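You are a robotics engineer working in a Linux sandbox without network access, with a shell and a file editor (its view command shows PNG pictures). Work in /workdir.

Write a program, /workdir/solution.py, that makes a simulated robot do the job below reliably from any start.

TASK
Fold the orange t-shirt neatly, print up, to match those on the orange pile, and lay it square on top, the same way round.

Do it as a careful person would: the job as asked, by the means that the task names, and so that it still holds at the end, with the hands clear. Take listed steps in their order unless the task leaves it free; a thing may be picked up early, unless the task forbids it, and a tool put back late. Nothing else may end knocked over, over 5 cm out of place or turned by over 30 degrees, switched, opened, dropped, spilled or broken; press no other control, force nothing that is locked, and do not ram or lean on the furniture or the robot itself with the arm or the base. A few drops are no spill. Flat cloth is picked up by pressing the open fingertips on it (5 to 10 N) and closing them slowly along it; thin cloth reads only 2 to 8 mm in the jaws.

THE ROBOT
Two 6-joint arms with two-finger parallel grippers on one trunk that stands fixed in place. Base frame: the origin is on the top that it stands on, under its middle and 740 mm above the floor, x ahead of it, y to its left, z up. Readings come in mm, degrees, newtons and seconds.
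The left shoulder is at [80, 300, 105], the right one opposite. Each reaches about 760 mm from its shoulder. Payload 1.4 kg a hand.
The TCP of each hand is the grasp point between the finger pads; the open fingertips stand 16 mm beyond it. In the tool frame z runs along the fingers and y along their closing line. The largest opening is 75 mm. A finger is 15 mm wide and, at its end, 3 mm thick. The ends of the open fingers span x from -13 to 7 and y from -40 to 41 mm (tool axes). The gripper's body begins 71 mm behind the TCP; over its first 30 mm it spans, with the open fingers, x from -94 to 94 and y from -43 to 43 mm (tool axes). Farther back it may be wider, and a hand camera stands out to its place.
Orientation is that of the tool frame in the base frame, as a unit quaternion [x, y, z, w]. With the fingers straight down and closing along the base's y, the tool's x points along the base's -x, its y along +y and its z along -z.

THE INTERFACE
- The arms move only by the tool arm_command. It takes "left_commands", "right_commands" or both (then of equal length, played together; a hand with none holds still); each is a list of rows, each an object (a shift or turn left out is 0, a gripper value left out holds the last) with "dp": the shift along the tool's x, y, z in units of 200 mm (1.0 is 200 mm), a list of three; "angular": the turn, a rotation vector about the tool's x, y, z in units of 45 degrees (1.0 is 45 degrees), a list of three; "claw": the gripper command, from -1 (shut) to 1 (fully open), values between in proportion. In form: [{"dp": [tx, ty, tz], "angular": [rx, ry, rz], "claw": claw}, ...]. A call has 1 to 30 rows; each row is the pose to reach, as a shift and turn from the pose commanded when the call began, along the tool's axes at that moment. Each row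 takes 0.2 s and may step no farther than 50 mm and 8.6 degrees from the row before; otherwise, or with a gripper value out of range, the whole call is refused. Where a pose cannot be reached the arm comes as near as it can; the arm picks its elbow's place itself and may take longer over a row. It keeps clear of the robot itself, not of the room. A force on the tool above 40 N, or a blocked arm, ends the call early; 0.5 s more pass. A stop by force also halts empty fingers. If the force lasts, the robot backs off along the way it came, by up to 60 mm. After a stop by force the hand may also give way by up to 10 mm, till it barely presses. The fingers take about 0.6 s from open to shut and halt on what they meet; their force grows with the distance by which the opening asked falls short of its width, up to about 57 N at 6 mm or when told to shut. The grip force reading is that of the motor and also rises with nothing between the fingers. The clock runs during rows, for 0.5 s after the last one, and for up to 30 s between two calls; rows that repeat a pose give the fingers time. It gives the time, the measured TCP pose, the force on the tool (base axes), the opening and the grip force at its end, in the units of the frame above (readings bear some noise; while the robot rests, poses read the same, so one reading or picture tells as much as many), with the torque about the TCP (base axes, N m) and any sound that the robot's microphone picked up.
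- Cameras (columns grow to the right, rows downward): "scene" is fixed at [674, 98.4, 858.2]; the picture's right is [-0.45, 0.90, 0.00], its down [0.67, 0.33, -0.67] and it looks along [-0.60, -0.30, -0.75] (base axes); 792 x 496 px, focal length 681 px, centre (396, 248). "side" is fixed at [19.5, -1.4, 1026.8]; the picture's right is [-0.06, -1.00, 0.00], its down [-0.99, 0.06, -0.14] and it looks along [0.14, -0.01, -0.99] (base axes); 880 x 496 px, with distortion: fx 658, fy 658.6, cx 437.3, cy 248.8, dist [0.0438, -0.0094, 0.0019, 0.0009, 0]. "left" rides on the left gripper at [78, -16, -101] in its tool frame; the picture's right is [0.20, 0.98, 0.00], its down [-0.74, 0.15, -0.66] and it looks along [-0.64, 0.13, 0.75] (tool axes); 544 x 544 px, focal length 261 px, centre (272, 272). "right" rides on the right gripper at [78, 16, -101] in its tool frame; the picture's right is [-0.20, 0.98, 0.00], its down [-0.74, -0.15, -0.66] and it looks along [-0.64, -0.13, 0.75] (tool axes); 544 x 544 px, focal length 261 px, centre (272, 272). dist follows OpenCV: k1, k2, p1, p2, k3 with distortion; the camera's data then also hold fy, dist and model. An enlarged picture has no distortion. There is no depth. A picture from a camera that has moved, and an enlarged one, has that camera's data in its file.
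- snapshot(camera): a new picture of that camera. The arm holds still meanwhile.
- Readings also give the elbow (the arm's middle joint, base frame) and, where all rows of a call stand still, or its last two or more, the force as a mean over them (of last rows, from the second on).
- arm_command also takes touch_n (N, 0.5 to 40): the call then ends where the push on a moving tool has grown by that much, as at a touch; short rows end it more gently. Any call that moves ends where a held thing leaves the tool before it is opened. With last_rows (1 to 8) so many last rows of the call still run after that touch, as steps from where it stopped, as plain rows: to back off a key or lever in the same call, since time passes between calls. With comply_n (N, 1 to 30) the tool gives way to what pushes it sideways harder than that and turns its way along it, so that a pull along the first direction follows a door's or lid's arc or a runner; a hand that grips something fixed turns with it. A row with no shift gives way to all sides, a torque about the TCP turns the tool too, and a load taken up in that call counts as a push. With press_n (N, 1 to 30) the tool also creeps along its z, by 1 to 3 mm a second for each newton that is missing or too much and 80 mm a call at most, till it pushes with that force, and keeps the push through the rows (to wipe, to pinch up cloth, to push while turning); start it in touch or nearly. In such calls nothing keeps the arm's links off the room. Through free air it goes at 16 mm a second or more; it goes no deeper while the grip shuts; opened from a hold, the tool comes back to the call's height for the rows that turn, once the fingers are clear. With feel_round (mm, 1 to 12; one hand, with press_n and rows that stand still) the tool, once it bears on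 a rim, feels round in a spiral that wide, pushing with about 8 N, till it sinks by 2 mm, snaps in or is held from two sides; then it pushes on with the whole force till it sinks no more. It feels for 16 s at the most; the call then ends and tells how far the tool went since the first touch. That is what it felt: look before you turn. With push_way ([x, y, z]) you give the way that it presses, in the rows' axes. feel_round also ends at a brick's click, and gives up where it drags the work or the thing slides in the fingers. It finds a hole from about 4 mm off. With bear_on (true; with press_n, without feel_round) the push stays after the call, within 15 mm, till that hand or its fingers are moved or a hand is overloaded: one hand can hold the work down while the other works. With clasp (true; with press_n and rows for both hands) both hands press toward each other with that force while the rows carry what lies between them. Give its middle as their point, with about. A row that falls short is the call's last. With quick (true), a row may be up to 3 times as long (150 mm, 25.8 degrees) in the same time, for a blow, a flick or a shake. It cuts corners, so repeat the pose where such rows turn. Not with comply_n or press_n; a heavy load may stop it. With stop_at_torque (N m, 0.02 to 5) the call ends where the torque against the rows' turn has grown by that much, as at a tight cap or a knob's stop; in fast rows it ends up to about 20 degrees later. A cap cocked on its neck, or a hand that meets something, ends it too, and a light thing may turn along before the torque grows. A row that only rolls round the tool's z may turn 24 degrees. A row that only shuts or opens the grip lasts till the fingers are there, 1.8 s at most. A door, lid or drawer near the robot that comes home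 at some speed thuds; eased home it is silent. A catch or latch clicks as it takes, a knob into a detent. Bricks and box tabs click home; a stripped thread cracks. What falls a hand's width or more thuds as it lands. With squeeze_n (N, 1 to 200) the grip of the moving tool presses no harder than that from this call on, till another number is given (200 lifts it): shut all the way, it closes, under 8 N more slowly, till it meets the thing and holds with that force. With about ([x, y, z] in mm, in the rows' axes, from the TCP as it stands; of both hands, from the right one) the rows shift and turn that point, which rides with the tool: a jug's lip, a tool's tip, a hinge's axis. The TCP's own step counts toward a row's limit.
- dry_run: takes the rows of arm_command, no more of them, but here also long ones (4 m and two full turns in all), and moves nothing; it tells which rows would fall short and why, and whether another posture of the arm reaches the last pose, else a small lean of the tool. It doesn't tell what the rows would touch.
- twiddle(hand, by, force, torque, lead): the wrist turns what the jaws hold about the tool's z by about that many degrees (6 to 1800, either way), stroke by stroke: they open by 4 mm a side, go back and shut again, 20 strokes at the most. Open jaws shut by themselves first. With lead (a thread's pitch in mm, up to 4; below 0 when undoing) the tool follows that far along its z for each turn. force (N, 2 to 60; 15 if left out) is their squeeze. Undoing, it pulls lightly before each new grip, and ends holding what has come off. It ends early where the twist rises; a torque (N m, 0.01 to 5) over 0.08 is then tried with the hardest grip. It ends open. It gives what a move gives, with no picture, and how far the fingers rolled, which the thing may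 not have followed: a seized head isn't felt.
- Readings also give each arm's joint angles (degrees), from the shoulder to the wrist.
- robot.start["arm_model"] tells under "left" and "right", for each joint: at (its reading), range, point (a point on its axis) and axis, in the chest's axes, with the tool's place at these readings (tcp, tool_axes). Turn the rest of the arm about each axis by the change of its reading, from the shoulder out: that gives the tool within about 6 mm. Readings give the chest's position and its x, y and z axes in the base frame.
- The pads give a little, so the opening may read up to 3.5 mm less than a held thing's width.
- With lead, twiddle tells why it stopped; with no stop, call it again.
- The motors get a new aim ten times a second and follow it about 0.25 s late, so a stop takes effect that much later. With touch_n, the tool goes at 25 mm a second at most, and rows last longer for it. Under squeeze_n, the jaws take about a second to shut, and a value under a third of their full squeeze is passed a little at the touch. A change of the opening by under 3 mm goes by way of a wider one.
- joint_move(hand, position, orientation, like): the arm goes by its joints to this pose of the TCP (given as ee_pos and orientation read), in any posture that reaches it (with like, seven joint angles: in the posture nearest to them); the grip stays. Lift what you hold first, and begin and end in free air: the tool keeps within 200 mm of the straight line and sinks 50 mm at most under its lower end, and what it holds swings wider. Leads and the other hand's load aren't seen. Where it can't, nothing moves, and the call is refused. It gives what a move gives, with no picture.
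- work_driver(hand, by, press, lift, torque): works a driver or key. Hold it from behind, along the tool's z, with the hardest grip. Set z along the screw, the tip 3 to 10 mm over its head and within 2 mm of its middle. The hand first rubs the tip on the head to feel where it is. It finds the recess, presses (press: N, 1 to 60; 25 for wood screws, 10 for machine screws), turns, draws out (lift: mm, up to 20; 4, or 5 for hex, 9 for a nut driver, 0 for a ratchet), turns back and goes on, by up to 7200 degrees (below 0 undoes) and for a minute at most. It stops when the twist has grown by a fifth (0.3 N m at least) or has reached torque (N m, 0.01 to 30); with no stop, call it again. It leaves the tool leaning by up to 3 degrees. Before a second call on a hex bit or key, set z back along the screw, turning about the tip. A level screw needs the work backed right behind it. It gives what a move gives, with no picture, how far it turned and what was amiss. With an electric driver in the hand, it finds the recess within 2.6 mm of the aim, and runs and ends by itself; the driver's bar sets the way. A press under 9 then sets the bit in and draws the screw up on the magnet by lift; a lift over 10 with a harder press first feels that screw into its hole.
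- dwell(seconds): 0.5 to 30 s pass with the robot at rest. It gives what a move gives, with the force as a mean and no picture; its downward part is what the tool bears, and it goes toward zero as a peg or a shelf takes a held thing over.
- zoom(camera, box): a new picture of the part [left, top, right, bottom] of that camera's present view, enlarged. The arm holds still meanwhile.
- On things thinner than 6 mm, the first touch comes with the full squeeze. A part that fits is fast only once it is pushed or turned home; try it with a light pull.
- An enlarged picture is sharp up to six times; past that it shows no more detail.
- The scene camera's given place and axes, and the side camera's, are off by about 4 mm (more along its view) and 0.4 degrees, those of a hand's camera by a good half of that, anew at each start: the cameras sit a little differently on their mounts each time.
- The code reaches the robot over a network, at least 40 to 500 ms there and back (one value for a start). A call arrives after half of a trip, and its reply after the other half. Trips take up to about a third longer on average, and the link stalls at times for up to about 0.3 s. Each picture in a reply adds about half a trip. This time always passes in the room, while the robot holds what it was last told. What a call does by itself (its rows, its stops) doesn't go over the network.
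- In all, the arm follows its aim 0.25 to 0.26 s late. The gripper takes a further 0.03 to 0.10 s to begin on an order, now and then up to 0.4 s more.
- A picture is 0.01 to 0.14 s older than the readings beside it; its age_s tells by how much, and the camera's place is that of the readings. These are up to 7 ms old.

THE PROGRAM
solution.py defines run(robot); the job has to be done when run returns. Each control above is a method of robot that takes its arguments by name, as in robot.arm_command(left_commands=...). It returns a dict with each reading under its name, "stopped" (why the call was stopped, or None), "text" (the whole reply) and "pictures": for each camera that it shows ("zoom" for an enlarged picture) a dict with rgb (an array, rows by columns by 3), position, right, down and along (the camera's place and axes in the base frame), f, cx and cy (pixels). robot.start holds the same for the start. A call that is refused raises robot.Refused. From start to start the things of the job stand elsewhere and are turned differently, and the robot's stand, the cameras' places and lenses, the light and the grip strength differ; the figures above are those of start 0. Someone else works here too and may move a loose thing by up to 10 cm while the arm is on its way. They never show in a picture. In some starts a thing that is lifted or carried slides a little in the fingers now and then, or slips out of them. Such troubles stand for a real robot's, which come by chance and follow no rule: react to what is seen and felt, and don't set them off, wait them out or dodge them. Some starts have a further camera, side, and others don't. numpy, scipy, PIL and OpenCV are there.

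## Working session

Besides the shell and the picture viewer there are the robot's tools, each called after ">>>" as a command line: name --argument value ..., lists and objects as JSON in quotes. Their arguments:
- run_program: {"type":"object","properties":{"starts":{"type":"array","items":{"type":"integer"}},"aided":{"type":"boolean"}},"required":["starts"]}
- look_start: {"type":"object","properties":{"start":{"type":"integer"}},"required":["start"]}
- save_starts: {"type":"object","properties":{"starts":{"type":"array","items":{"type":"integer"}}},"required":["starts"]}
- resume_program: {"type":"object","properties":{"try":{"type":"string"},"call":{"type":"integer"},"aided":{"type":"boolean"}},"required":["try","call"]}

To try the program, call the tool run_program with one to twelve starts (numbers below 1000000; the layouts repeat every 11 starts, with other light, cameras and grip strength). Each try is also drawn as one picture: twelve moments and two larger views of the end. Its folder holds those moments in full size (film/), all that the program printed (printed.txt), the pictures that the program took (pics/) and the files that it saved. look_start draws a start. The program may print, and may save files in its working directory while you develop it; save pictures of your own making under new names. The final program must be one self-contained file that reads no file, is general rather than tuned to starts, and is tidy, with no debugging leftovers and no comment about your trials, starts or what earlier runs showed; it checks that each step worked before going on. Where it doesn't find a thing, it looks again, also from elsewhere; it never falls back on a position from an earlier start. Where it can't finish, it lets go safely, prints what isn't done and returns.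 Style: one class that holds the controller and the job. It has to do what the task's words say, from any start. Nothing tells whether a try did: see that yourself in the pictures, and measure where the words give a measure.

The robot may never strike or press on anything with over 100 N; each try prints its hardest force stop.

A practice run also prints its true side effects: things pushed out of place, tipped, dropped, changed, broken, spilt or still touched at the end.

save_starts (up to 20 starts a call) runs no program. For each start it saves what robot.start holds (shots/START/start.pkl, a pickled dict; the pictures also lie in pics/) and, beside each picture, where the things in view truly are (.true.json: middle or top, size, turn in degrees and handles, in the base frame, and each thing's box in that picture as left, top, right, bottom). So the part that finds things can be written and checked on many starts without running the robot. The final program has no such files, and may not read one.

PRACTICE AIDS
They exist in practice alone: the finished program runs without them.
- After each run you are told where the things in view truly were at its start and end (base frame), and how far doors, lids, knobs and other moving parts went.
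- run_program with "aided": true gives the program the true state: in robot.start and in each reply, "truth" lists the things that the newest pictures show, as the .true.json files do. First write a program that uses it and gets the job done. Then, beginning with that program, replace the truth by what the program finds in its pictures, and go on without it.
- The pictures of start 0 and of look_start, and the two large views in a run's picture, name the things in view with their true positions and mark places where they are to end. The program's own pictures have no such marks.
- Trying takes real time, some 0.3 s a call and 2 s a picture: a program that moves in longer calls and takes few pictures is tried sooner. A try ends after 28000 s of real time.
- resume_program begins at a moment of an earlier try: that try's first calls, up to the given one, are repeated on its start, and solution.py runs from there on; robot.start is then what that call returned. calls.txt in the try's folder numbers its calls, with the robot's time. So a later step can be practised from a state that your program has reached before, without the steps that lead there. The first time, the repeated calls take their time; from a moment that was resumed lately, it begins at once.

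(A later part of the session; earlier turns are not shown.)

```bash
cd /workdir; cat src/c_vision.py
```

```text
    # ----------------------------------------------------------------- looking

    @staticmethod
    def project(picture, points):
        """Column, row and depth of base-frame points in a picture."""
        ray = points - np.asarray(picture['position'])
        depth = ray @ np.asarray(picture['along'])
        x, y = (ray @ np.asarray(picture[axis]) / np.maximum(depth, 1) for axis in ('right', 'down'))
        if picture.get('dist') is not None:
            k1, k2, p1, p2, k3 = picture['dist']
            r = np.minimum(x * x + y * y, 3)
            gain = 1 + k1 * r + k2 * r ** 2 + k3 * r ** 3
            x, y = (x * gain + 2 * p1 * x * y + p2 * (r + 2 * x * x),
                    y * gain + p1 * (r + 2 * y * y) + 2 * p2 * x * y)
        return picture['cx'] + picture['f'] * x, picture['cy'] + picture.get('fy', picture['f']) * y, depth

    @staticmethod
    def orange(rgb):
        shade = np.log(cv2.GaussianBlur(rgb.astype('f4'), (0, 0), .7) + 4)
        return (shade[..., 0] - shade[..., 1] > .33) & (shade[..., 1] - shade[..., 2] > .3)

    def hidden(self, picture, **poses):
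        """What the robot hides in a picture, with its hands where they are or at other poses."""
        arms = [solve_arm(hand, *(part[None] for part in poses.get(hand, self.pose(hand))))[1][0] for hand in HANDS]
        balls = np.vstack(arms + [np.c_[np.linspace(foot, top, 40), np.full(40, radius)] for foot, top, radius in POSTS])
        hidden = np.zeros(picture['rgb'].shape[:2], 'u1')
        for column, row, depth, radius in zip(*self.project(picture, balls[:, :3]), balls[:, 3]):
            if depth > 60 and max(abs(column), abs(row)) < 5000:
                cv2.circle(hidden, (int(column), int(row)), int((radius + 14) * picture['f'] / depth), 1, -1)
        return hidden > 0

    def top_view(self, picture, height):
        """A picture laid on the map at a height: what is orange, what is in sight, and its colours."""
        rgb = np.ascontiguousarray(picture['rgb'])
        cloth = self.orange(rgb)
        column, row, depth = self.project(picture, np.dstack([MAP_X, MAP_Y, np.full_like(MAP_X, height)]))

        def onto_map(image):
            return cv2.remap(image, column.astype('f4') - .5, row.astype('f4') - .5, cv2.INTER_LINEAR)

        seen = (onto_map((~self.hidden(picture) | ndimage.binary_fill_holes(cloth)).astype('f4')) > .9) & (depth > 0)
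        return (onto_map(cloth.astype('f4')) > .5) & seen, seen, onto_map(rgb)

    def snapshot(self, camera):
        return self.robot.snapshot(camera=camera)['pictures'][camera]

    def out_of_the_way(self, pictures, points):
        """{hand: goal} for the resting arm that bares most of some points to the cameras; empty where none does."""
        best = 40, {}
        for hand, swing in product(HANDS, (-55, -25, 55, 90)):
            if np.allclose(self.aim[hand][:3], self.resting(hand)['at']):
                yaw = SIDE[hand] * swing
                at = np.r_[BASE[hand][:2] + 250 * towards(yaw), 330]
                pose = {hand: (at, self.postures(hand, np.r_[at, yaw, 0, 0][None])[0])}
                bared = sum(ndimage.map_coordinates(~self.hidden(picture, **pose), self.project(picture, points)[1::-1], order=0)
                            for picture in pictures)
                if np.count_nonzero(bared) > best[0]:
                    best = np.count_nonzero(bared), {hand: {'at': at, 'yaw': yaw, 'lean': 0}}
        return best[1]

    def sight(self, height):
        """The fixed cameras' top views of the table, merged; an arm that hides some of the shirt is drawn aside."""
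        table = (np.abs(MAP_Y) < 380) & (self.beyond(self.pile, np.dstack([MAP_X, MAP_Y])) > 22)
        cloth, seen = np.zeros((2,) + MAP_X.shape, bool)
        rgb, aside = np.zeros(MAP_X.shape + (3,), 'u1'), {}
        for _ in range(3):
            for hand, goal in aside.items():
                self.swing(hand, goal)
            pictures = [self.snapshot(camera) for camera in self.cameras]
            for orange, visible, colours in (self.top_view(picture, height) for picture in pictures):
                new = visible & ~seen
                cloth[new], rgb[new] = (orange & table)[new], colours[new]
                seen |= visible
            for hand in aside:
                self.swing(hand, self.resting(hand))
            unseen = table & ~seen & (ndimage.binary_dilation(cloth, iterations=4) if cloth.any() else MAP_X > 0)
            aside = self.out_of_the_way(pictures, np.c_[MAP_X[unseen], MAP_Y[unseen], np.full(unseen.sum(), height)])
            if not aside:
                break
        return cloth, seen, rgb

    def look(self, height=5):
        """The shirt as the fixed cameras see it: its mask, outline, print, and where the table is in sight."""
        cloth, seen, rgb = self.sight(height)
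        labels, count = ndimage.label(ndimage.binary_fill_holes(ndimage.binary_closing(cloth, iterations=2)))
        if not count:
            raise RuntimeError('the shirt is not in sight')
        mask = labels == 1 + np.argmax(np.bincount(labels.ravel())[1:])
        border = max(cv2.findContours(mask.astype('u1'), cv2.RETR_EXTERNAL, cv2.CHAIN_APPROX_NONE)[0], key=len)[:, 0]
        border = np.c_[MAP_X[border[:, 1], 0], MAP_Y[0, border[:, 0]]]
        outline = resample(ndimage.gaussian_filter1d(border, 1.2, axis=0, mode='wrap'), 4)
        printed = ndimage.binary_erosion(mask, iterations=4) & ~cloth & seen & (rgb[..., 2] > 1.8 * np.median(rgb[cloth][:, 2]))
        return {'mask': mask, 'seen': seen, 'rgb': rgb, 'outline': outline, 'print': printed,
                'points': np.c_[MAP_X[mask], MAP_Y[mask]], 'height': height,
                'outside': CELL * (ndimage.distance_transform_edt(~mask) - ndimage.distance_transform_edt(mask))}

    def rim(self, picture, view, spot):
        """Points near a spot where a picture shows the edge of the shirt in a view against the table."""
        cloth, _, rgb = self.top_view(picture, view['height'])
        near = cloth & (np.hypot(MAP_X - spot[0], MAP_Y - spot[1]) < 90)
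        if near.any():
            table = ndimage.binary_opening(~cloth & (rgb.min(2) > .45 * np.median(rgb[near][:, 0])), iterations=3)
            table = ndimage.binary_propagation(table & (view['outside'] > 15), mask=table)  # Not the print.
            table = ndimage.binary_dilation(table, iterations=8, mask=~cloth)  # Across the edge's shadow.
            near &= ndimage.binary_dilation(table, iterations=2)
        return np.c_[MAP_X[near], MAP_Y[near]]

    def register(self, rim, view, bulge):
        """The small shift that lays points of the cloth's edge on its outline in a view."""
        rim = rim[np.abs(self.sample(view['outside'], rim)) < 32]
        if len(rim) < 25:
            return np.zeros(2)

        def residuals(shift):
            off = self.sample(view['outside'], rim + shift) - bulge + CELL
            return np.r_[2 * off / (1 + (off / 4) ** 2) ** .25 / np.sqrt(len(rim)), shift / 5]

        return optimize.least_squares(residuals, [1., 1], diff_step=.05).x

    def aim_error(self, hand, view, spot):
        """How far a hand lies from where it reads, by where its camera sees the shirt's outline near a spot."""
        picture = self.snapshot(hand)
        ray = picture['position'] - np.r_[spot, view['height']]
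        bulge = view['height'] * (np.linalg.norm(ray) / ray[2] - 1)  # A round edge seen aslant seems wider.
        shift = self.register(self.rim(picture, view, spot), view, bulge)
        return .8 * shift  # The fingertips lie nearer to the wrist than the table does.

    def survey_table(self):
        """Find how far the table goes, and whether a wall or a drop ends it."""
        found = []
        for camera in self.cameras:
            orange, seen, rgb = self.top_view(self.snapshot(camera), 0)
            shade = np.ma.array(np.log(rgb.mean(2) + 4), mask=orange | ~seen | (np.abs(MAP_Y) > 300))
            change = np.abs(shade[:-4] - shade[2:-2]) + np.abs(shade[4:] - shade[2:-2])
            strength = np.ma.median(change, 1).filled(0) * (change.count(1) > 40) * (MAP_X[2:-2, 0] > 380)
            row = np.argmax(strength) + 2
            if strength.max() > .09 and row > 6:
                beyond, before = np.ma.median(shade[max(row - 20, 0):row - 3]), np.ma.median(shade[row + 30:row + 50])
                found.append((MAP_X[row, 0], bool(beyond - before < -.5)))
        self.edge, drop = found[0] if found else (540., False)
        self.wall = np.inf if drop else self.edge
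        self.limit = self.edge - (12 if drop else 56)

    @staticmethod
    def sample(image, points, order=1):
        """Values of a map at table points."""
        cells = [(MAP_X[0, 0] - points[..., 0]) / CELL, (MAP_Y[0, 0] - points[..., 1]) / CELL]
        return ndimage.map_coordinates(image.astype('f4'), cells, order=order, mode='nearest')

    @staticmethod
    def match(outline, shape, usable):
        """Where a piece of the pattern fits the outline best: the error, and a function that places its points."""
        chain = resample(shape, 4)
        centre = chain.mean(0)
        best = (np.inf,)
        for direction in (1, -1):
            index = (np.arange(len(outline))[:, None] + direction * np.arange(len(chain))) % len(outline)
            pieces = outline[index] @ [1, 1j]
            middle = pieces.mean(1, keepdims=True)
            flip = np.array([1, 1j * direction])
            model = (chain - centre) @ flip
            turn = np.exp(1j * np.angle((pieces - middle) @ model.conj()))[:, None]
            error = np.sqrt(np.mean(np.abs(pieces - middle - turn * model) ** 2, 1))
            error += 1e3 * (1 - usable[index].mean(1))
            k = np.argmin(error)
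            if error[k] < best[0]:
                best = error[k], middle[k, 0], turn[k, 0], flip
        error, middle, turn, flip = best

        def place(point):
            z = middle + turn * ((point - centre) @ flip)
            return np.array([z.real, z.imag])

        return error, place

    @staticmethod
    def bends(outline, span=6):
        """How sharply the outline turns at each point; corners are positive, notches negative."""
        ahead, behind = np.roll(outline, -span, 0) - outline, outline - np.roll(outline, span, 0)
        return wrap(heading(ahead) - heading(behind))

    def corner_near(self, view, spot, within=30):
        """The sharpest corner of the outline near a spot, or the spot itself."""
        outline = view['outline']
        distance = np.linalg.norm(outline - spot, axis=1)
        score = np.where(distance < within, self.bends(outline) - distance / 2, -np.inf)
        return outline[np.argmax(score)] if score.max() > 25 else spot

    def grip_at(self, view, tip, depth=18):
        """A grip on a tip of the cloth: (spot, direction into the cloth), kept on the table and off the wall."""
        points = view['points']
        distance = np.linalg.norm(points - tip, axis=1)
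        inward = unit(points[distance < distance.min() + 45].mean(0) - tip)
        spot = tip + depth * inward
        spot[0] = min(spot[0], self.limit)
        return spot, heading(inward)

    def find_sleeve(self, view):
        """A sleeve that lies free on the far side: its tip and where that puts the other shoulder, or None."""
        outline, best = view['outline'], (7.5, None)
        for opening, underarm, splay in product((1, .8, .62), (1, .4), (60, 90, 120)):
            cuff = SLEEVE_TIP + opening * (CUFF - SLEEVE_TIP)
            armpit = cuff + underarm * (ARMPIT - CUFF)
            shape = np.array([(SHOULDER + PATTERN[5]) / 2, PATTERN[5], SLEEVE_TIP, cuff, armpit,
                              armpit + 55 * towards(splay)])
            error, place = self.match(outline, shape, outline[:, 0] > 190)
            error += (1 - opening) * 2 + (1 - underarm) * 2 + abs(splay - 90) / 50
            if error < best[0]:
                best = error, (self.corner_near(view, place(SLEEVE_TIP)), place(SHOULDER * [-1, 1]))
        return best[1]

    def find_corner(self, view, ends):
        """A free corner from which a straight edge, as long as a hem, runs to one of the held ends: (corner, hand)."""
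        outline, found = view['outline'], []
        bends = self.bends(outline, 8)
        peaks = (bends > 55) & (bends == ndimage.maximum_filter1d(bends, 15, mode='wrap'))
        for k, (hand, end), way in product(np.flatnonzero(peaks), ends.items(), (1, -1)):
            corner = self.corner_near(view, outline[k], 15)
            edge = outline[(k + way * np.arange(4, 42)) % len(outline)] - corner
            along = unit(end - corner)
            stray = np.abs(edge @ [-along[1], along[0]]).mean()
            length = np.linalg.norm(end - corner)
            if corner[0] > end[0] + 90 and 170 < length < 350 and edge[-1] @ along > 130 and stray < 22:
                found.append((stray - length / 10, corner, hand))
        return min(found, key=lambda one: one[0])[1:] if found else None

    def find_hem(self, view):
        """Both hem corners, where the hem lies free at its full length."""
        best = (np.inf,)
        for half in (HEM[0], HEM[0] - 12):
            shape = np.array([[half, 360], [half, HEM[1]], [-half, HEM[1]], [-half, 360]])
            error, place = self.match(view['outline'], shape, view['outline'][:, 0] > 190)
            if error < best[0]:
                best = error, place(shape[1]), place(shape[2])
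        return [self.corner_near(view, corner) for corner in best[1:]] if best[0] < 13 else None

    @staticmethod
    def blue(rgb):
        red, green, blue = np.moveaxis(rgb.astype(float), -1, 0)
        return (blue > 1.15 * red) & (blue > 1.08 * green)

    def find_flask(self, view):
        """The middle of the blue in the print, or None where the print does not show."""
        found = view['print'] & self.blue(view['rgb'])
        return np.array([MAP_X[found].mean(), MAP_Y[found].mean()]) if found.sum() > 100 else None

    def read_lie(self, view, down):
        """The lie of a shirt with its hem roughly towards `down`, by its flask and the line of text under that."""
        flask = self.find_flask(view)
        if flask is None:
            raise RuntimeError('the print does not show')
        turns = down + np.arange(-25, 25, .25)
        below = (np.c_[MAP_X[view['print']], MAP_Y[view['print']]] - flask) @ towards(turns).T
        down = turns[np.argmax(np.exp(-((FLASK_DOWN + below - TEXT_DOWN) / 7) ** 2).sum(0))]
        return np.r_[flask - FLASK_DOWN * towards(down), down]

    def read_print(self, picture, near, top):
        """The printed flask nearest to a place: the middle of its blue, the heading of its neck, and the cloth around.

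        The heading is None where the neck is hidden, and all is None where no print shows.
        """
        cloth, _, rgb = self.top_view(picture, top)
        labels, _ = ndimage.label(self.blue(rgb))
        found = []
        for label in 1 + np.flatnonzero(np.bincount(labels.ravel())[1:] > 300 / CELL ** 2):
            flask = np.array([MAP_X[labels == label].mean(), MAP_Y[labels == label].mean()])
            distance = np.hypot(MAP_X - flask[0], MAP_Y - flask[1])
            if cloth[distance < 65].mean() > .3 and np.linalg.norm(flask - near) < 260:
                found.append((flask, distance))
        if not found:
            return None, None, None
        flask, distance = min(found, key=lambda one: np.linalg.norm(one[0] - near))
        around = cloth & (distance < 80)

        def part_at(mask, where):
            labels, _ = ndimage.label(mask)
            return labels == 1 + np.argmax(np.bincount(labels[where], minlength=2)[1:])

        ink = part_at(~cloth & (distance < 75) & (rgb[..., 2] > 1.8 * np.median(rgb[around][:, 2])), distance < 12)
        neck = ink & (distance > 50)
        neck = np.c_[MAP_X[neck], MAP_Y[neck]] - flask
        collar = None
        if len(neck) > 40:
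            alike = np.abs(wrap(heading(neck)[:, None] - heading(neck))) < 20
            collar = heading(neck[alike[np.argmax(alike.sum(1))]].mean(0))
        redness = np.log(rgb[..., 0] + 4.) - np.log(rgb[..., 1] + 4.)
        cloth &= redness > .68 * np.median(redness[around])
        cloth = part_at(ndimage.binary_opening(ndimage.binary_fill_holes(
            ndimage.binary_closing(cloth, iterations=3)), iterations=2), around)
        return flask, collar, np.c_[MAP_X[cloth], MAP_Y[cloth]]

    def place_print(self, picture, half, pose):
        """How the halved shirt's print lies off a pose on the pile, as (along, across, turn), and the share that shows."""
        cloth, _, rgb = self.top_view(picture, PACKET_TOP)
        inside = self.beyond(pose, np.dstack([MAP_X, MAP_Y])) < -3
        if (cloth & inside).sum() < 2000:
            return np.zeros(3), 0.
        bright = ~cloth & (rgb[..., 2] > .55 * np.median(rgb[cloth & inside][:, 0]))
        ink = ndimage.binary_closing(bright & ~ndimage.binary_propagation(bright & ~inside, mask=bright), iterations=3)
        model = ndimage.binary_closing(half['view']['print'], iterations=3)

        def patch(image, pose, size):
            return self.sample(image, self.on_packet(pose, np.mgrid[-size:size + 1:CELL, -size:size + 1:CELL][..., None]))

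        shown = patch(np.where(ink, 1, -.5 * cloth), pose, 170)
        turns = np.arange(-15, 15.1, .5)
        scores = np.array([cv2.matchTemplate(shown, patch(model, half['pose'] - [0, 0, turn], 124), cv2.TM_CCORR) for turn in turns])
        errors = np.stack(np.meshgrid(turns, *[np.arange(-46, 47, CELL)] * 2, indexing='ij'), -1)[..., [1, 2, 0]]
        scores = scores / model.sum() - errors ** 2 @ [2e-5, 2e-5, 2e-4]
        return errors.reshape(-1, 3)[np.argmax(scores)], scores.max()

    def on_table(self, lie, points):
        """Pattern points on the table, for a shirt with its collar at lie[:2] and its hem towards lie[2]."""
        points = np.asarray(points, float)
        return lie[:2] + points[..., :1] * towards(lie[2] - 90) + points[..., 1:] * towards(lie[2])

    def in_pattern(self, lie, points):
        """Table points as (across, down) of a shirt that lies so."""
        return (points - lie[:2]) @ (self.on_table(lie, np.eye(2)) - lie[:2]).T

    def find_fold(self, view, lie):
        """The fold of a halved shirt, in the pattern: its slope, how far down it lies, and how wavy it is."""
        across, along = self.in_pattern(lie, view['points']).T
        sides = np.percentile(across[along > np.percentile(along, 99) - 50], [1, 99])
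        slices = np.linspace(*np.clip(sides + [35, -35], -120, 120), 18)
        ends = np.array([along[np.abs(across - middle) < 3].max(initial=0) for middle in slices])
        slope, bottom = np.polyfit(slices, ends, 1)
        return slope, bottom, np.std(ends - slope * slices)

    def fit_pattern(self, view, down):
        """Fit the pattern to a shirt with its hem roughly towards `down`.

        Gives the lie, how much the shirt is shorter than the pattern, and the misfit of the body and of the sleeves.
        """
        rim = resample(np.vstack([PATTERN[::-1] * [-1, 1], PATTERN[1:]]), 6)
        distance = view['outside']
        clear = ndimage.binary_erosion(view['seen'], iterations=4) & (MAP_X < self.edge - 8)
        sleeve = (np.abs(rim[:, 0]) > 150) & (rim[:, 1] < 235)
        lie = np.array([0., 0, down])
        across, along = self.in_pattern(lie, view['points']).T
        side = np.percentile(across[along > along.max() - 180], 98)
        fit = np.r_[self.on_table(lie, [side - HEM[0], along.max() - HEM[1] + 10]), down, 10]

        def laid(fit):
            return self.on_table(fit, rim - np.outer(rim[:, 1] > 260, [0, fit[3]]))

        for scale in (30, 12, 5):
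            used = self.sample(clear, laid(fit), 0) > 0
            if used.sum() < 60:
                return fit[:3], 0, np.inf, np.inf
            fit = optimize.least_squares(
                lambda fit: np.r_[self.sample(distance, laid(fit)[used]) * np.where(sleeve[used], .4, 1), fit[3] / 8],
                fit, loss='cauchy', f_scale=scale, x_scale=[1, 1, .2, 1]).x
        error = np.abs(self.sample(distance, laid(fit)))
        return fit[:3], fit[3], np.percentile(error[used & ~sleeve], 95), np.percentile(np.r_[0, error[used & sleeve]], 90)
```

```bash
cd /workdir; sed -n 1,330p src/d_job.py
```

```text
    # ------------------------------------------------------- spreading the shirt

    def pinch_tip(self, view, tip, hands=HANDS):
        """Pinch a tip with the hand that suits it best; gives that hand, or None after a miss."""
        grip = self.grip_at(view, tip)
        return next(iter(self.pinch_any(*({hand: grip} for hand in hands)) or [None]))

    def draw_out(self, hand):
        """Let the shirt hang from one hand, then trail it across the table."""
        def to(x, y, z):
            at = [x, SIDE[hand] * y, z]
            return {hand: {'at': at, 'yaw': self.outward(hand, at), 'lean': 0}}

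        self.move(to(290, 50, 350), to(290, -30, 600))
        self.move(to(290, -30, 490), to(290, -30, 610), to(290, -30, 490), to(290, -30, 600), quick=True)
        self.move(to(270, -170, 540), to(310, 290, 60))

    def take_ends(self, view, tip):
        """Take the shirt by a tip and by the end that then hangs lowest; false where that fails."""
        hand = self.pinch_tip(view, tip)
        for again in (True, True, False):
            if not hand:
                return False
            self.draw_out(hand)
            for _ in range(2):
                view = self.look()
                distance = np.linalg.norm(view['points'] - self.pose(hand)[0][:2], axis=1)
                other = self.pinch_tip(view, view['points'][np.argmax(distance)], [OTHER[hand]])
                if other:
                    break
            if other and distance.max() > (400 if again else 250):
                return True
            self.release([hand])
            hand = other
        self.release()
        return False

    def hang_up(self, height, creased=False):
        """Raise the held edge level in front of the robot, pull it taut and shake the shirt out; gives its length.

        For a crease the hands turn along with it; else they face ahead. Hands in each other's way come abreast first.
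        """
        left, right = (self.aim[hand][:2] for hand in HANDS)
        span, turn = np.linalg.norm(left - right), wrap(heading(left - right) - 90)

        def leg(share, z):
            middle, goals = (1 - share) * (left + right) / 2 + share * np.array([385, 0]), {}
            for hand in HANDS:
                at = np.r_[middle + SIDE[hand] * span / 2 * towards(90 + (1 - share) * turn), z]
                at[0] = np.clip(at[0], 150 + .35 * z, self.wall - 70)
                yaw = self.aim[hand][3] - (share * turn if creased else min(1.5 * share, 1) * self.aim[hand][3])
                goals[hand] = {'at': at, 'yaw': self.rolled(hand, at, yaw), 'lean': [0, -10 * SIDE[hand] * creased]}
            return goals

        rising = [leg(.1, 200), leg(.4, height - 100), leg(.7, height), leg(1, height)]
        if abs(turn) > 40 and not self.passable(*rising):
            self.travel(leg(.7, 90))
            rising = [leg(.8, 200), leg(1, height - 100), leg(1, height)]
        self.move(*rising)
        if not all(map(self.holds, HANDS)):
            raise RuntimeError('the shirt slipped from a hand')
        while span < 620:
            span += 40
            self.move({hand: {'at': [385, SIDE[hand] * span / 2, height]} for hand in HANDS})
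            reached = self.pose('left')[0][1] - self.pose('right')[0][1]
            if span - reached > 20:
                break
        self.move(*({hand: {'at': [x, SIDE[hand] * (reached + 8) / 2, height]} for hand in HANDS}
                    for x in (310, 420, 310, 385)), quick=True)
        return reached + 8

    def lay_down(self, span, path, turn=0):
        """Take the hands, side by side and turned by an angle, through places for the middle between them."""
        apart = np.r_[span / 2 * towards(90 + turn), 0]
        self.move(*({hand: {'at': (at := middle + SIDE[hand] * apart), 'yaw': self.rolled(hand, at, self.aim[hand][3] + turn)}
                     for hand in HANDS} for middle in path))

    def lay_across(self):
        """Hang the shirt up from both hands and lay it down towards the robot; true where a short edge is held."""
        span = self.hang_up(540)
        short = span < 375
        hang, far = (460, min(self.edge - 5, self.wall - 80, 500)) if short else (370, min(self.limit, 500))
        near = (115 if far > 460 else 100) + np.clip(span - 350, 0, 200) * .55
        middle = (far + near) / 2 if short else near
        height, slack = hang - (far - middle), max(hang - 50 - (far - near), 0)
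        self.lay_down(span, [(far, 0, hang + 60), (far, 0, hang), (middle, 0, max(height, 50)),
                             (middle, 0, max(height - slack, 50)), (near, 0, 50)])
        return short

    def better_grip(self, view):
        """With the shirt laid down in both hands, take one step towards holding both hem corners.

        A hem that lies free is taken at once; a free hem corner pairs with the one that is held;
        holding both sleeves frees the hem. False where no such grip was got.
        """
        ends = {hand: self.pose(hand)[0][:2] for hand in HANDS}
        hem = self.find_hem(view)
        if hem:
            self.release(rest=False)
            return self.pinch_hem(view, hem)
        sleeve, corner = self.find_sleeve(view), self.find_corner(view, ends)
        tip = sleeve[0] if sleeve else view['points'][np.argmax(view['points'][:, 0])]
        hand = min(HANDS, key=lambda h: np.linalg.norm(ends[h] - (sleeve[1] if sleeve else tip)))
        if sleeve and np.linalg.norm(ends[hand] - tip) > 310:
            hand = OTHER[hand]
        elif corner and not (sleeve and np.linalg.norm(corner[0] - tip) < 60):
            tip, hand = corner[0], OTHER[corner[1]]
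        elif tip[0] < ends[hand][0] + 90:
            return False
        self.release([hand], rest=False)
        return bool(self.pinch_tip(view, tip, [hand]))

    def pinch_hem(self, view, corners):
        corners = sorted(corners, key=lambda corner: -corner[1])
        return bool(self.pinch_any({hand: self.grip_at(view, corner) for hand, corner in zip(HANDS, corners)}))

    def open_out(self, attempt):
        """Work round the shirt till it lies flat with its hem in both hands; gives its lie and slack, or None."""
        view = self.look()
        hem, sleeve = self.find_hem(view), self.find_sleeve(view)
        outermost = view['points'][np.argmax(view['points'] @ towards(70 * np.sin(2.4 * attempt)))]
        if self.pinch_hem(view, hem) if hem else self.take_ends(view, sleeve[0] if sleeve and attempt else outermost):
            for _ in range(7):
                short = self.lay_across()
                view = self.look()
                lie, slack, body, sleeves = self.fit_pattern(view, 180)
                flask = self.find_flask(view)
                self.face_up = flask is not None
                upright = self.face_up and np.linalg.norm(flask - self.on_table(lie, (0, FLASK_DOWN + 18))) < 45
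                if short and body < 32 and slack < 100 and (upright or sleeves < 72):
                    return lie, slack
                if not self.better_grip(view):
                    break
            self.release()
        return None

    # ----------------------------------------------------------------- folding

    def find_middle(self):
        """Let go of a shirt that lies print up; gives the view, its lie and the pattern points at which to halve it."""
        self.release()
        view = self.look()
        lie = self.read_lie(view, 180)
        across, along = self.in_pattern(lie, view['points']).T
        sides = np.percentile(across[np.abs(along - MIDDLE - 15) < 10], [1, 99])
        if np.abs(np.abs(sides) - HEM[0]).max() > 45:
            raise RuntimeError('the shirt does not lie flat')
        return view, lie, np.c_[sides + [30, -30], [MIDDLE + self.lower[True]] * 2]

    def turn_hem_up(self, lie, slack):
        """Lay the hem of a shirt that lies face down on its collar; gives the view, its lie and points on the fold."""
        lie = np.r_[min(lie[0], self.edge + 45), lie[1:]]  # What hangs over the table's edge is not seen at its length.
        end = 19 + 2 * self.lower[False] + np.clip(slack - 45, 0, 35)  # A slack shirt's collar is dragged along.
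        places = [np.minimum(np.r_[self.on_table(lie, (0, end + back)), z], [self.wall - 60, np.inf, np.inf])
                  for back, z in HEM_UP]
        self.lay_down(self.aim['left'][1] - self.aim['right'][1], places, wrap(lie[2] - 180))
        self.release()
        view = self.look(10)
        slope, bottom, _ = self.find_fold(view, lie)
        if abs(bottom - HEM[1] / 2) > 35 or abs(slope) > .15:
            raise RuntimeError('the hem did not come to lie on the collar')
        return view, lie, [(across, bottom - 7 + slope * across) for across in (-130, 130)]

    def halve(self, lie, slack):
        """Hang the flat shirt up by its middle and lay it print up, with its lower half under; gives it as measure does."""
        view, lie, points = self.find_middle() if self.face_up else self.turn_hem_up(lie, slack)
        spots = sorted(self.on_table(lie, points), key=lambda spot: -spot[1])
        if not self.pinch_any({hand: (spot, lie[2] + 90) for hand, spot in zip(HANDS, spots)},
                              play=10, least=dict.fromkeys(HANDS, TWO_LAYERS), view=view):
            raise RuntimeError('the middle could not be pinched')
        down = 180 * self.face_up  # The hands lay it down away from the side that bears the print.
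        span, way = self.hang_up(330, creased=True), towards(down)[0] * self.hem_side
        centre = np.array([min(310, self.limit - 135 - 30 * towards(down)[0]), 60 * way])
        turn = 25 * way  # Aslant, so that both hands get at its side.
        self.lay_down(span, [np.r_[centre + (120 - back) * towards(down + turn), z] for back, z in HALVING], turn)
        self.release()
        return self.measure(down + turn)

    def measure(self, down):
        """The shirt folded in half, with its fold roughly towards `down`: the view of it, its pose and its length.

        Where the fold has missed its place, that is kept in mind for the next time.
        """
        view = self.look(10)
        lie = self.read_lie(view, down)
        flask = self.on_table(lie, (0, FLASK_DOWN))
        for _ in range(3):
            slope, bottom, waviness = self.find_fold(view, lie)
            down = lie[2] + np.degrees(np.arctan(slope))
            lie = np.r_[flask - FLASK_DOWN * towards(down), down]
        across, along = self.in_pattern(lie, view['points']).T
        top = np.percentile(along[np.abs(across) < 75], .3)
        if not (-22 < bottom - top - FOLDED_LENGTH < 16 and -32 < top < 12 and waviness < 8):
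            if waviness < 8:
                self.lower[self.face_up] += np.clip((MIDDLE - bottom) / 2, -12, 12)
            raise RuntimeError('the shirt did not fold neatly in half')
        return {'view': view, 'pose': np.r_[self.on_table(lie, (0, (top + bottom) / 2)), wrap(down + 180)],
                'length': bottom - top, 'flask': FLASK_DOWN - (top + bottom) / 2}

    def take_side(self, half, side, target):
        """Pinch both ends of the fold line on the shirt's left (1) or right side, so that it can be turned to a pose.

        Gives the hold: the line's middle with the collar's heading, and each hand's place along the line,
        the cloth that it has to spare across it, its error of aim and its yaw.
        """
        line, last = (np.r_[self.on_packet(pose, (0, side * SIDE_FOLD)), pose[2]] for pose in (half['pose'], target))
        ends = dict(zip(HANDS[::-self.hem_side], (half['length'] / 2 - 41, 18 - half['length'] / 2)))
        grips = {}
        for hand, end in ends.items():
            rolls = np.array([pose[2] - self.outward(hand, self.on_packet(pose, (end, 0))) for pose in (line, last)])
            back = min(0, 180, key=lambda back: (np.abs(wrap(rolls + back)) * [1.2, 1]).max())
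            grips[hand] = self.on_packet(line, (end, 0)), line[2] + back
        pinched = self.pinch_any(grips, lift=20, play=10, backs=[0], view=half['view'],
                                 least=dict(zip(ends, (FOUR_LAYERS, TWO_LAYERS))))
        if not pinched:
            raise RuntimeError('the side could not be pinched')
        hold = {'line': line, 'side': side}
        for hand, (error, jaw) in pinched.items():
            at, axes = self.pose(hand)
            along, across = self.in_packet(line, (at + 14 * axes[:, 2])[:2] + error)
            hold[hand] = {'along': along, 'spare': side * across - (jaw - JAW) / 2,
                          'error': self.in_packet(line, line[:2] + error), 'yaw': self.aim[hand][3] - line[2]}
        return hold

    def stop(self, hold, line, z, upright, error=0):
        """The hands' (place, yaw) for holding the shirt's side along a line.

        `upright` is how nearly the cloth hangs, and `error` the share of the hands' error at the pinch that is left.
        """
        stop = {}
        for hand in HANDS:
            grip = hold[hand]
            place = np.array([grip['along'] + (1 - error) * 5 * np.sign(grip['along']), (1 - upright) * hold['side'] * grip['spare']])
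            tip = np.r_[self.on_packet(line, place - error * grip['error']), z + upright * grip['spare']]
            stop[hand] = tip, self.rolled(hand, tip, grip['yaw'] + line[2])
        return stop

    def follow(self, legs):
        """Carry the cloth in both hands leg by leg, making up for the arms' sag but not for the cloth's pull."""
        for leg in legs:
            along = unit(leg['left']['at'] - leg['right']['at'])
            pull = (self.lag('left') - self.lag('right')) @ along / 2 * along
            self.move({**{hand: {**leg[hand], 'at': leg[hand]['at'] + [.7, .7, 1] * (self.lag(hand) - SIDE[hand] * pull)}
                          for hand in HANDS}, 'step': 25})
            if not all(map(self.holds, HANDS)):
                raise RuntimeError('the shirt slipped from a hand')

    def amend(self, leg, hold, target, error):
        """A leg that makes up for the shirt's error on the pile: half by the hands' places, half by the cloth let down."""
        amended = {}
        for hand, goal in leg.items():
            along, across = -error[:2] - np.radians(error[2]) * np.array([-hold['side'] * SIDE_FOLD, hold[hand]['along']])
            hung = min((goal['at'][2] - PILE_TOP) / 200, 1) / 2
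            shift = np.r_[self.on_packet(target, (along, (1 - hung) * across)) - target[:2], hung * hold['side'] * across]
            amended[hand] = {**goal, 'at': goal['at'] + .9 * shift}
        return amended

    def fold_sides(self, hold, target, path, height=0, check=lambda: (0, None)):
        """Hang the shirt up by the held side and lay it at a pose: the other side first, then the body back over it.

        The held side's sleeve trails under the body. Before the hands let go, `check` tells the misfit and the error;
        where that is large, they take the shirt up again the way it came and lay it anew. Gives the last misfit.
        """
        begin, side = hold['line'], hold['side']
        target = np.r_[target[:2], begin[2] + wrap(target[2] - begin[2])]
        lines = [(np.r_[self.on_packet(target, (0, side * (SIDE_FOLD - GATHERED - back))), target[2]], height + z, min(z / 200, 1))
                 for back, z in path + LETTING_GO]
        peeled, (first, top, _) = np.r_[self.on_packet(begin, (0, -side * 90)), begin[2]], lines[0]
        stops = [self.stop(hold, begin + k * (peeled - begin), z, k, 1)
                 for k, z in ((.2, 70), (.5, 130), (.8, 190), (1, 250), (1, 310), (1, 365))]
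        stops += [self.stop(hold, peeled + k * (first - peeled), top, 1, 1 - k)
                  for k in np.linspace(0, 1, 2 + int(abs(target[2] - begin[2]) / 10))[:-1]]
        legs = self.keep_apart(stops + [self.stop(hold, *line) for line in lines])
        lifting, laying = legs[:len(stops) + 1], legs[len(stops):]
        for enough in ENOUGH:
            *way, down, opening, away = laying
            self.move(*({**leg, 'step': 30} for leg in lifting))
            self.follow(way + [down, down])
            misfit, error = check()
            if misfit <= enough:
                break
            lifting, laying = way[::-1], [self.amend(leg, hold, target, error) for leg in laying]
            if not self.passable(*lifting, *laying):
                break
        self.move({**{hand: {'by': opening[hand]['at'] - down[hand]['at'], 'lean': opening[hand]['lean'], 'jaw': JAW} for hand in HANDS},
                   'rows': 4, 'slowly': True}, {**away, 'step': 15})
        self.release()
        return misfit

    def set_aside(self, half):
        """Lay the halved shirt sideways, off the pile's side, which leaves the middle of the table to the pile."""
        target = np.array([min(self.limit + 5, 450) - SIDE_FOLD, -140 * self.pile_side, -90 * self.hem_side])
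        self.fold_sides(self.take_side(half, self.hem_side, target), target, ASIDE)
        return self.measure(target[2] + 180)

    def prepare(self, attempt):
        """Get the shirt flat, folded in half and set aside; gives it as measure does, or None."""
        flat = self.open_out(attempt)
        return flat and self.set_aside(self.halve(*flat))

    # --------------------------------------------------------------- the pile

    @property
    def near_hand(self):
        return HANDS[self.pile_side < 0]

    @staticmethod
    def on_packet(pose, point):
        """A point (towards the collar, to the left of that) of a folded shirt at pose (x, y, heading of the collar)."""
        return pose[:2] + point[0] * towards(pose[2]) + point[1] * towards(pose[2] + 90)

    @staticmethod
    def in_packet(pose, points):
        return (points - pose[:2]) @ towards(pose[2] + np.array([0, 90])).T

    def beyond(self, pose, points):
        """How far points lie outside a folded shirt at that pose."""
        return (np.abs(self.in_packet(pose, points)) - [FOLDED_LENGTH / 2, FOLDED_WIDTH / 2]).max(-1)

    def viewpoint(self, hand, centre, radius):
        """A goal from which the hand's camera sees a disc past the fingers, as nearly from above as may be."""
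        picture = self.robot.start['pictures'][hand]
        at, axes = (np.array(self.robot.start[hand + '_ee_pos']),
                    Rotation.from_quat(self.robot.start[hand + '_orientation']).as_matrix())
        mount = axes.T @ (picture['position'] - at)
        optics = axes.T @ np.array([picture[axis] for axis in ('right', 'down', 'along')]).T
        swing, reach, z, roll, tip, nod = (grid.ravel() for grid in np.meshgrid(
            self.outward(hand, centre) + np.arange(-45, 46, 15), np.arange(170, 421, 50), np.arange(220, 381, 40),
            np.arange(-100, 101, 25), np.arange(5, 56, 10), (0, -15, -30)))
        at = np.c_[BASE[hand][:2] + reach[:, None] * towards(swing), z]
```

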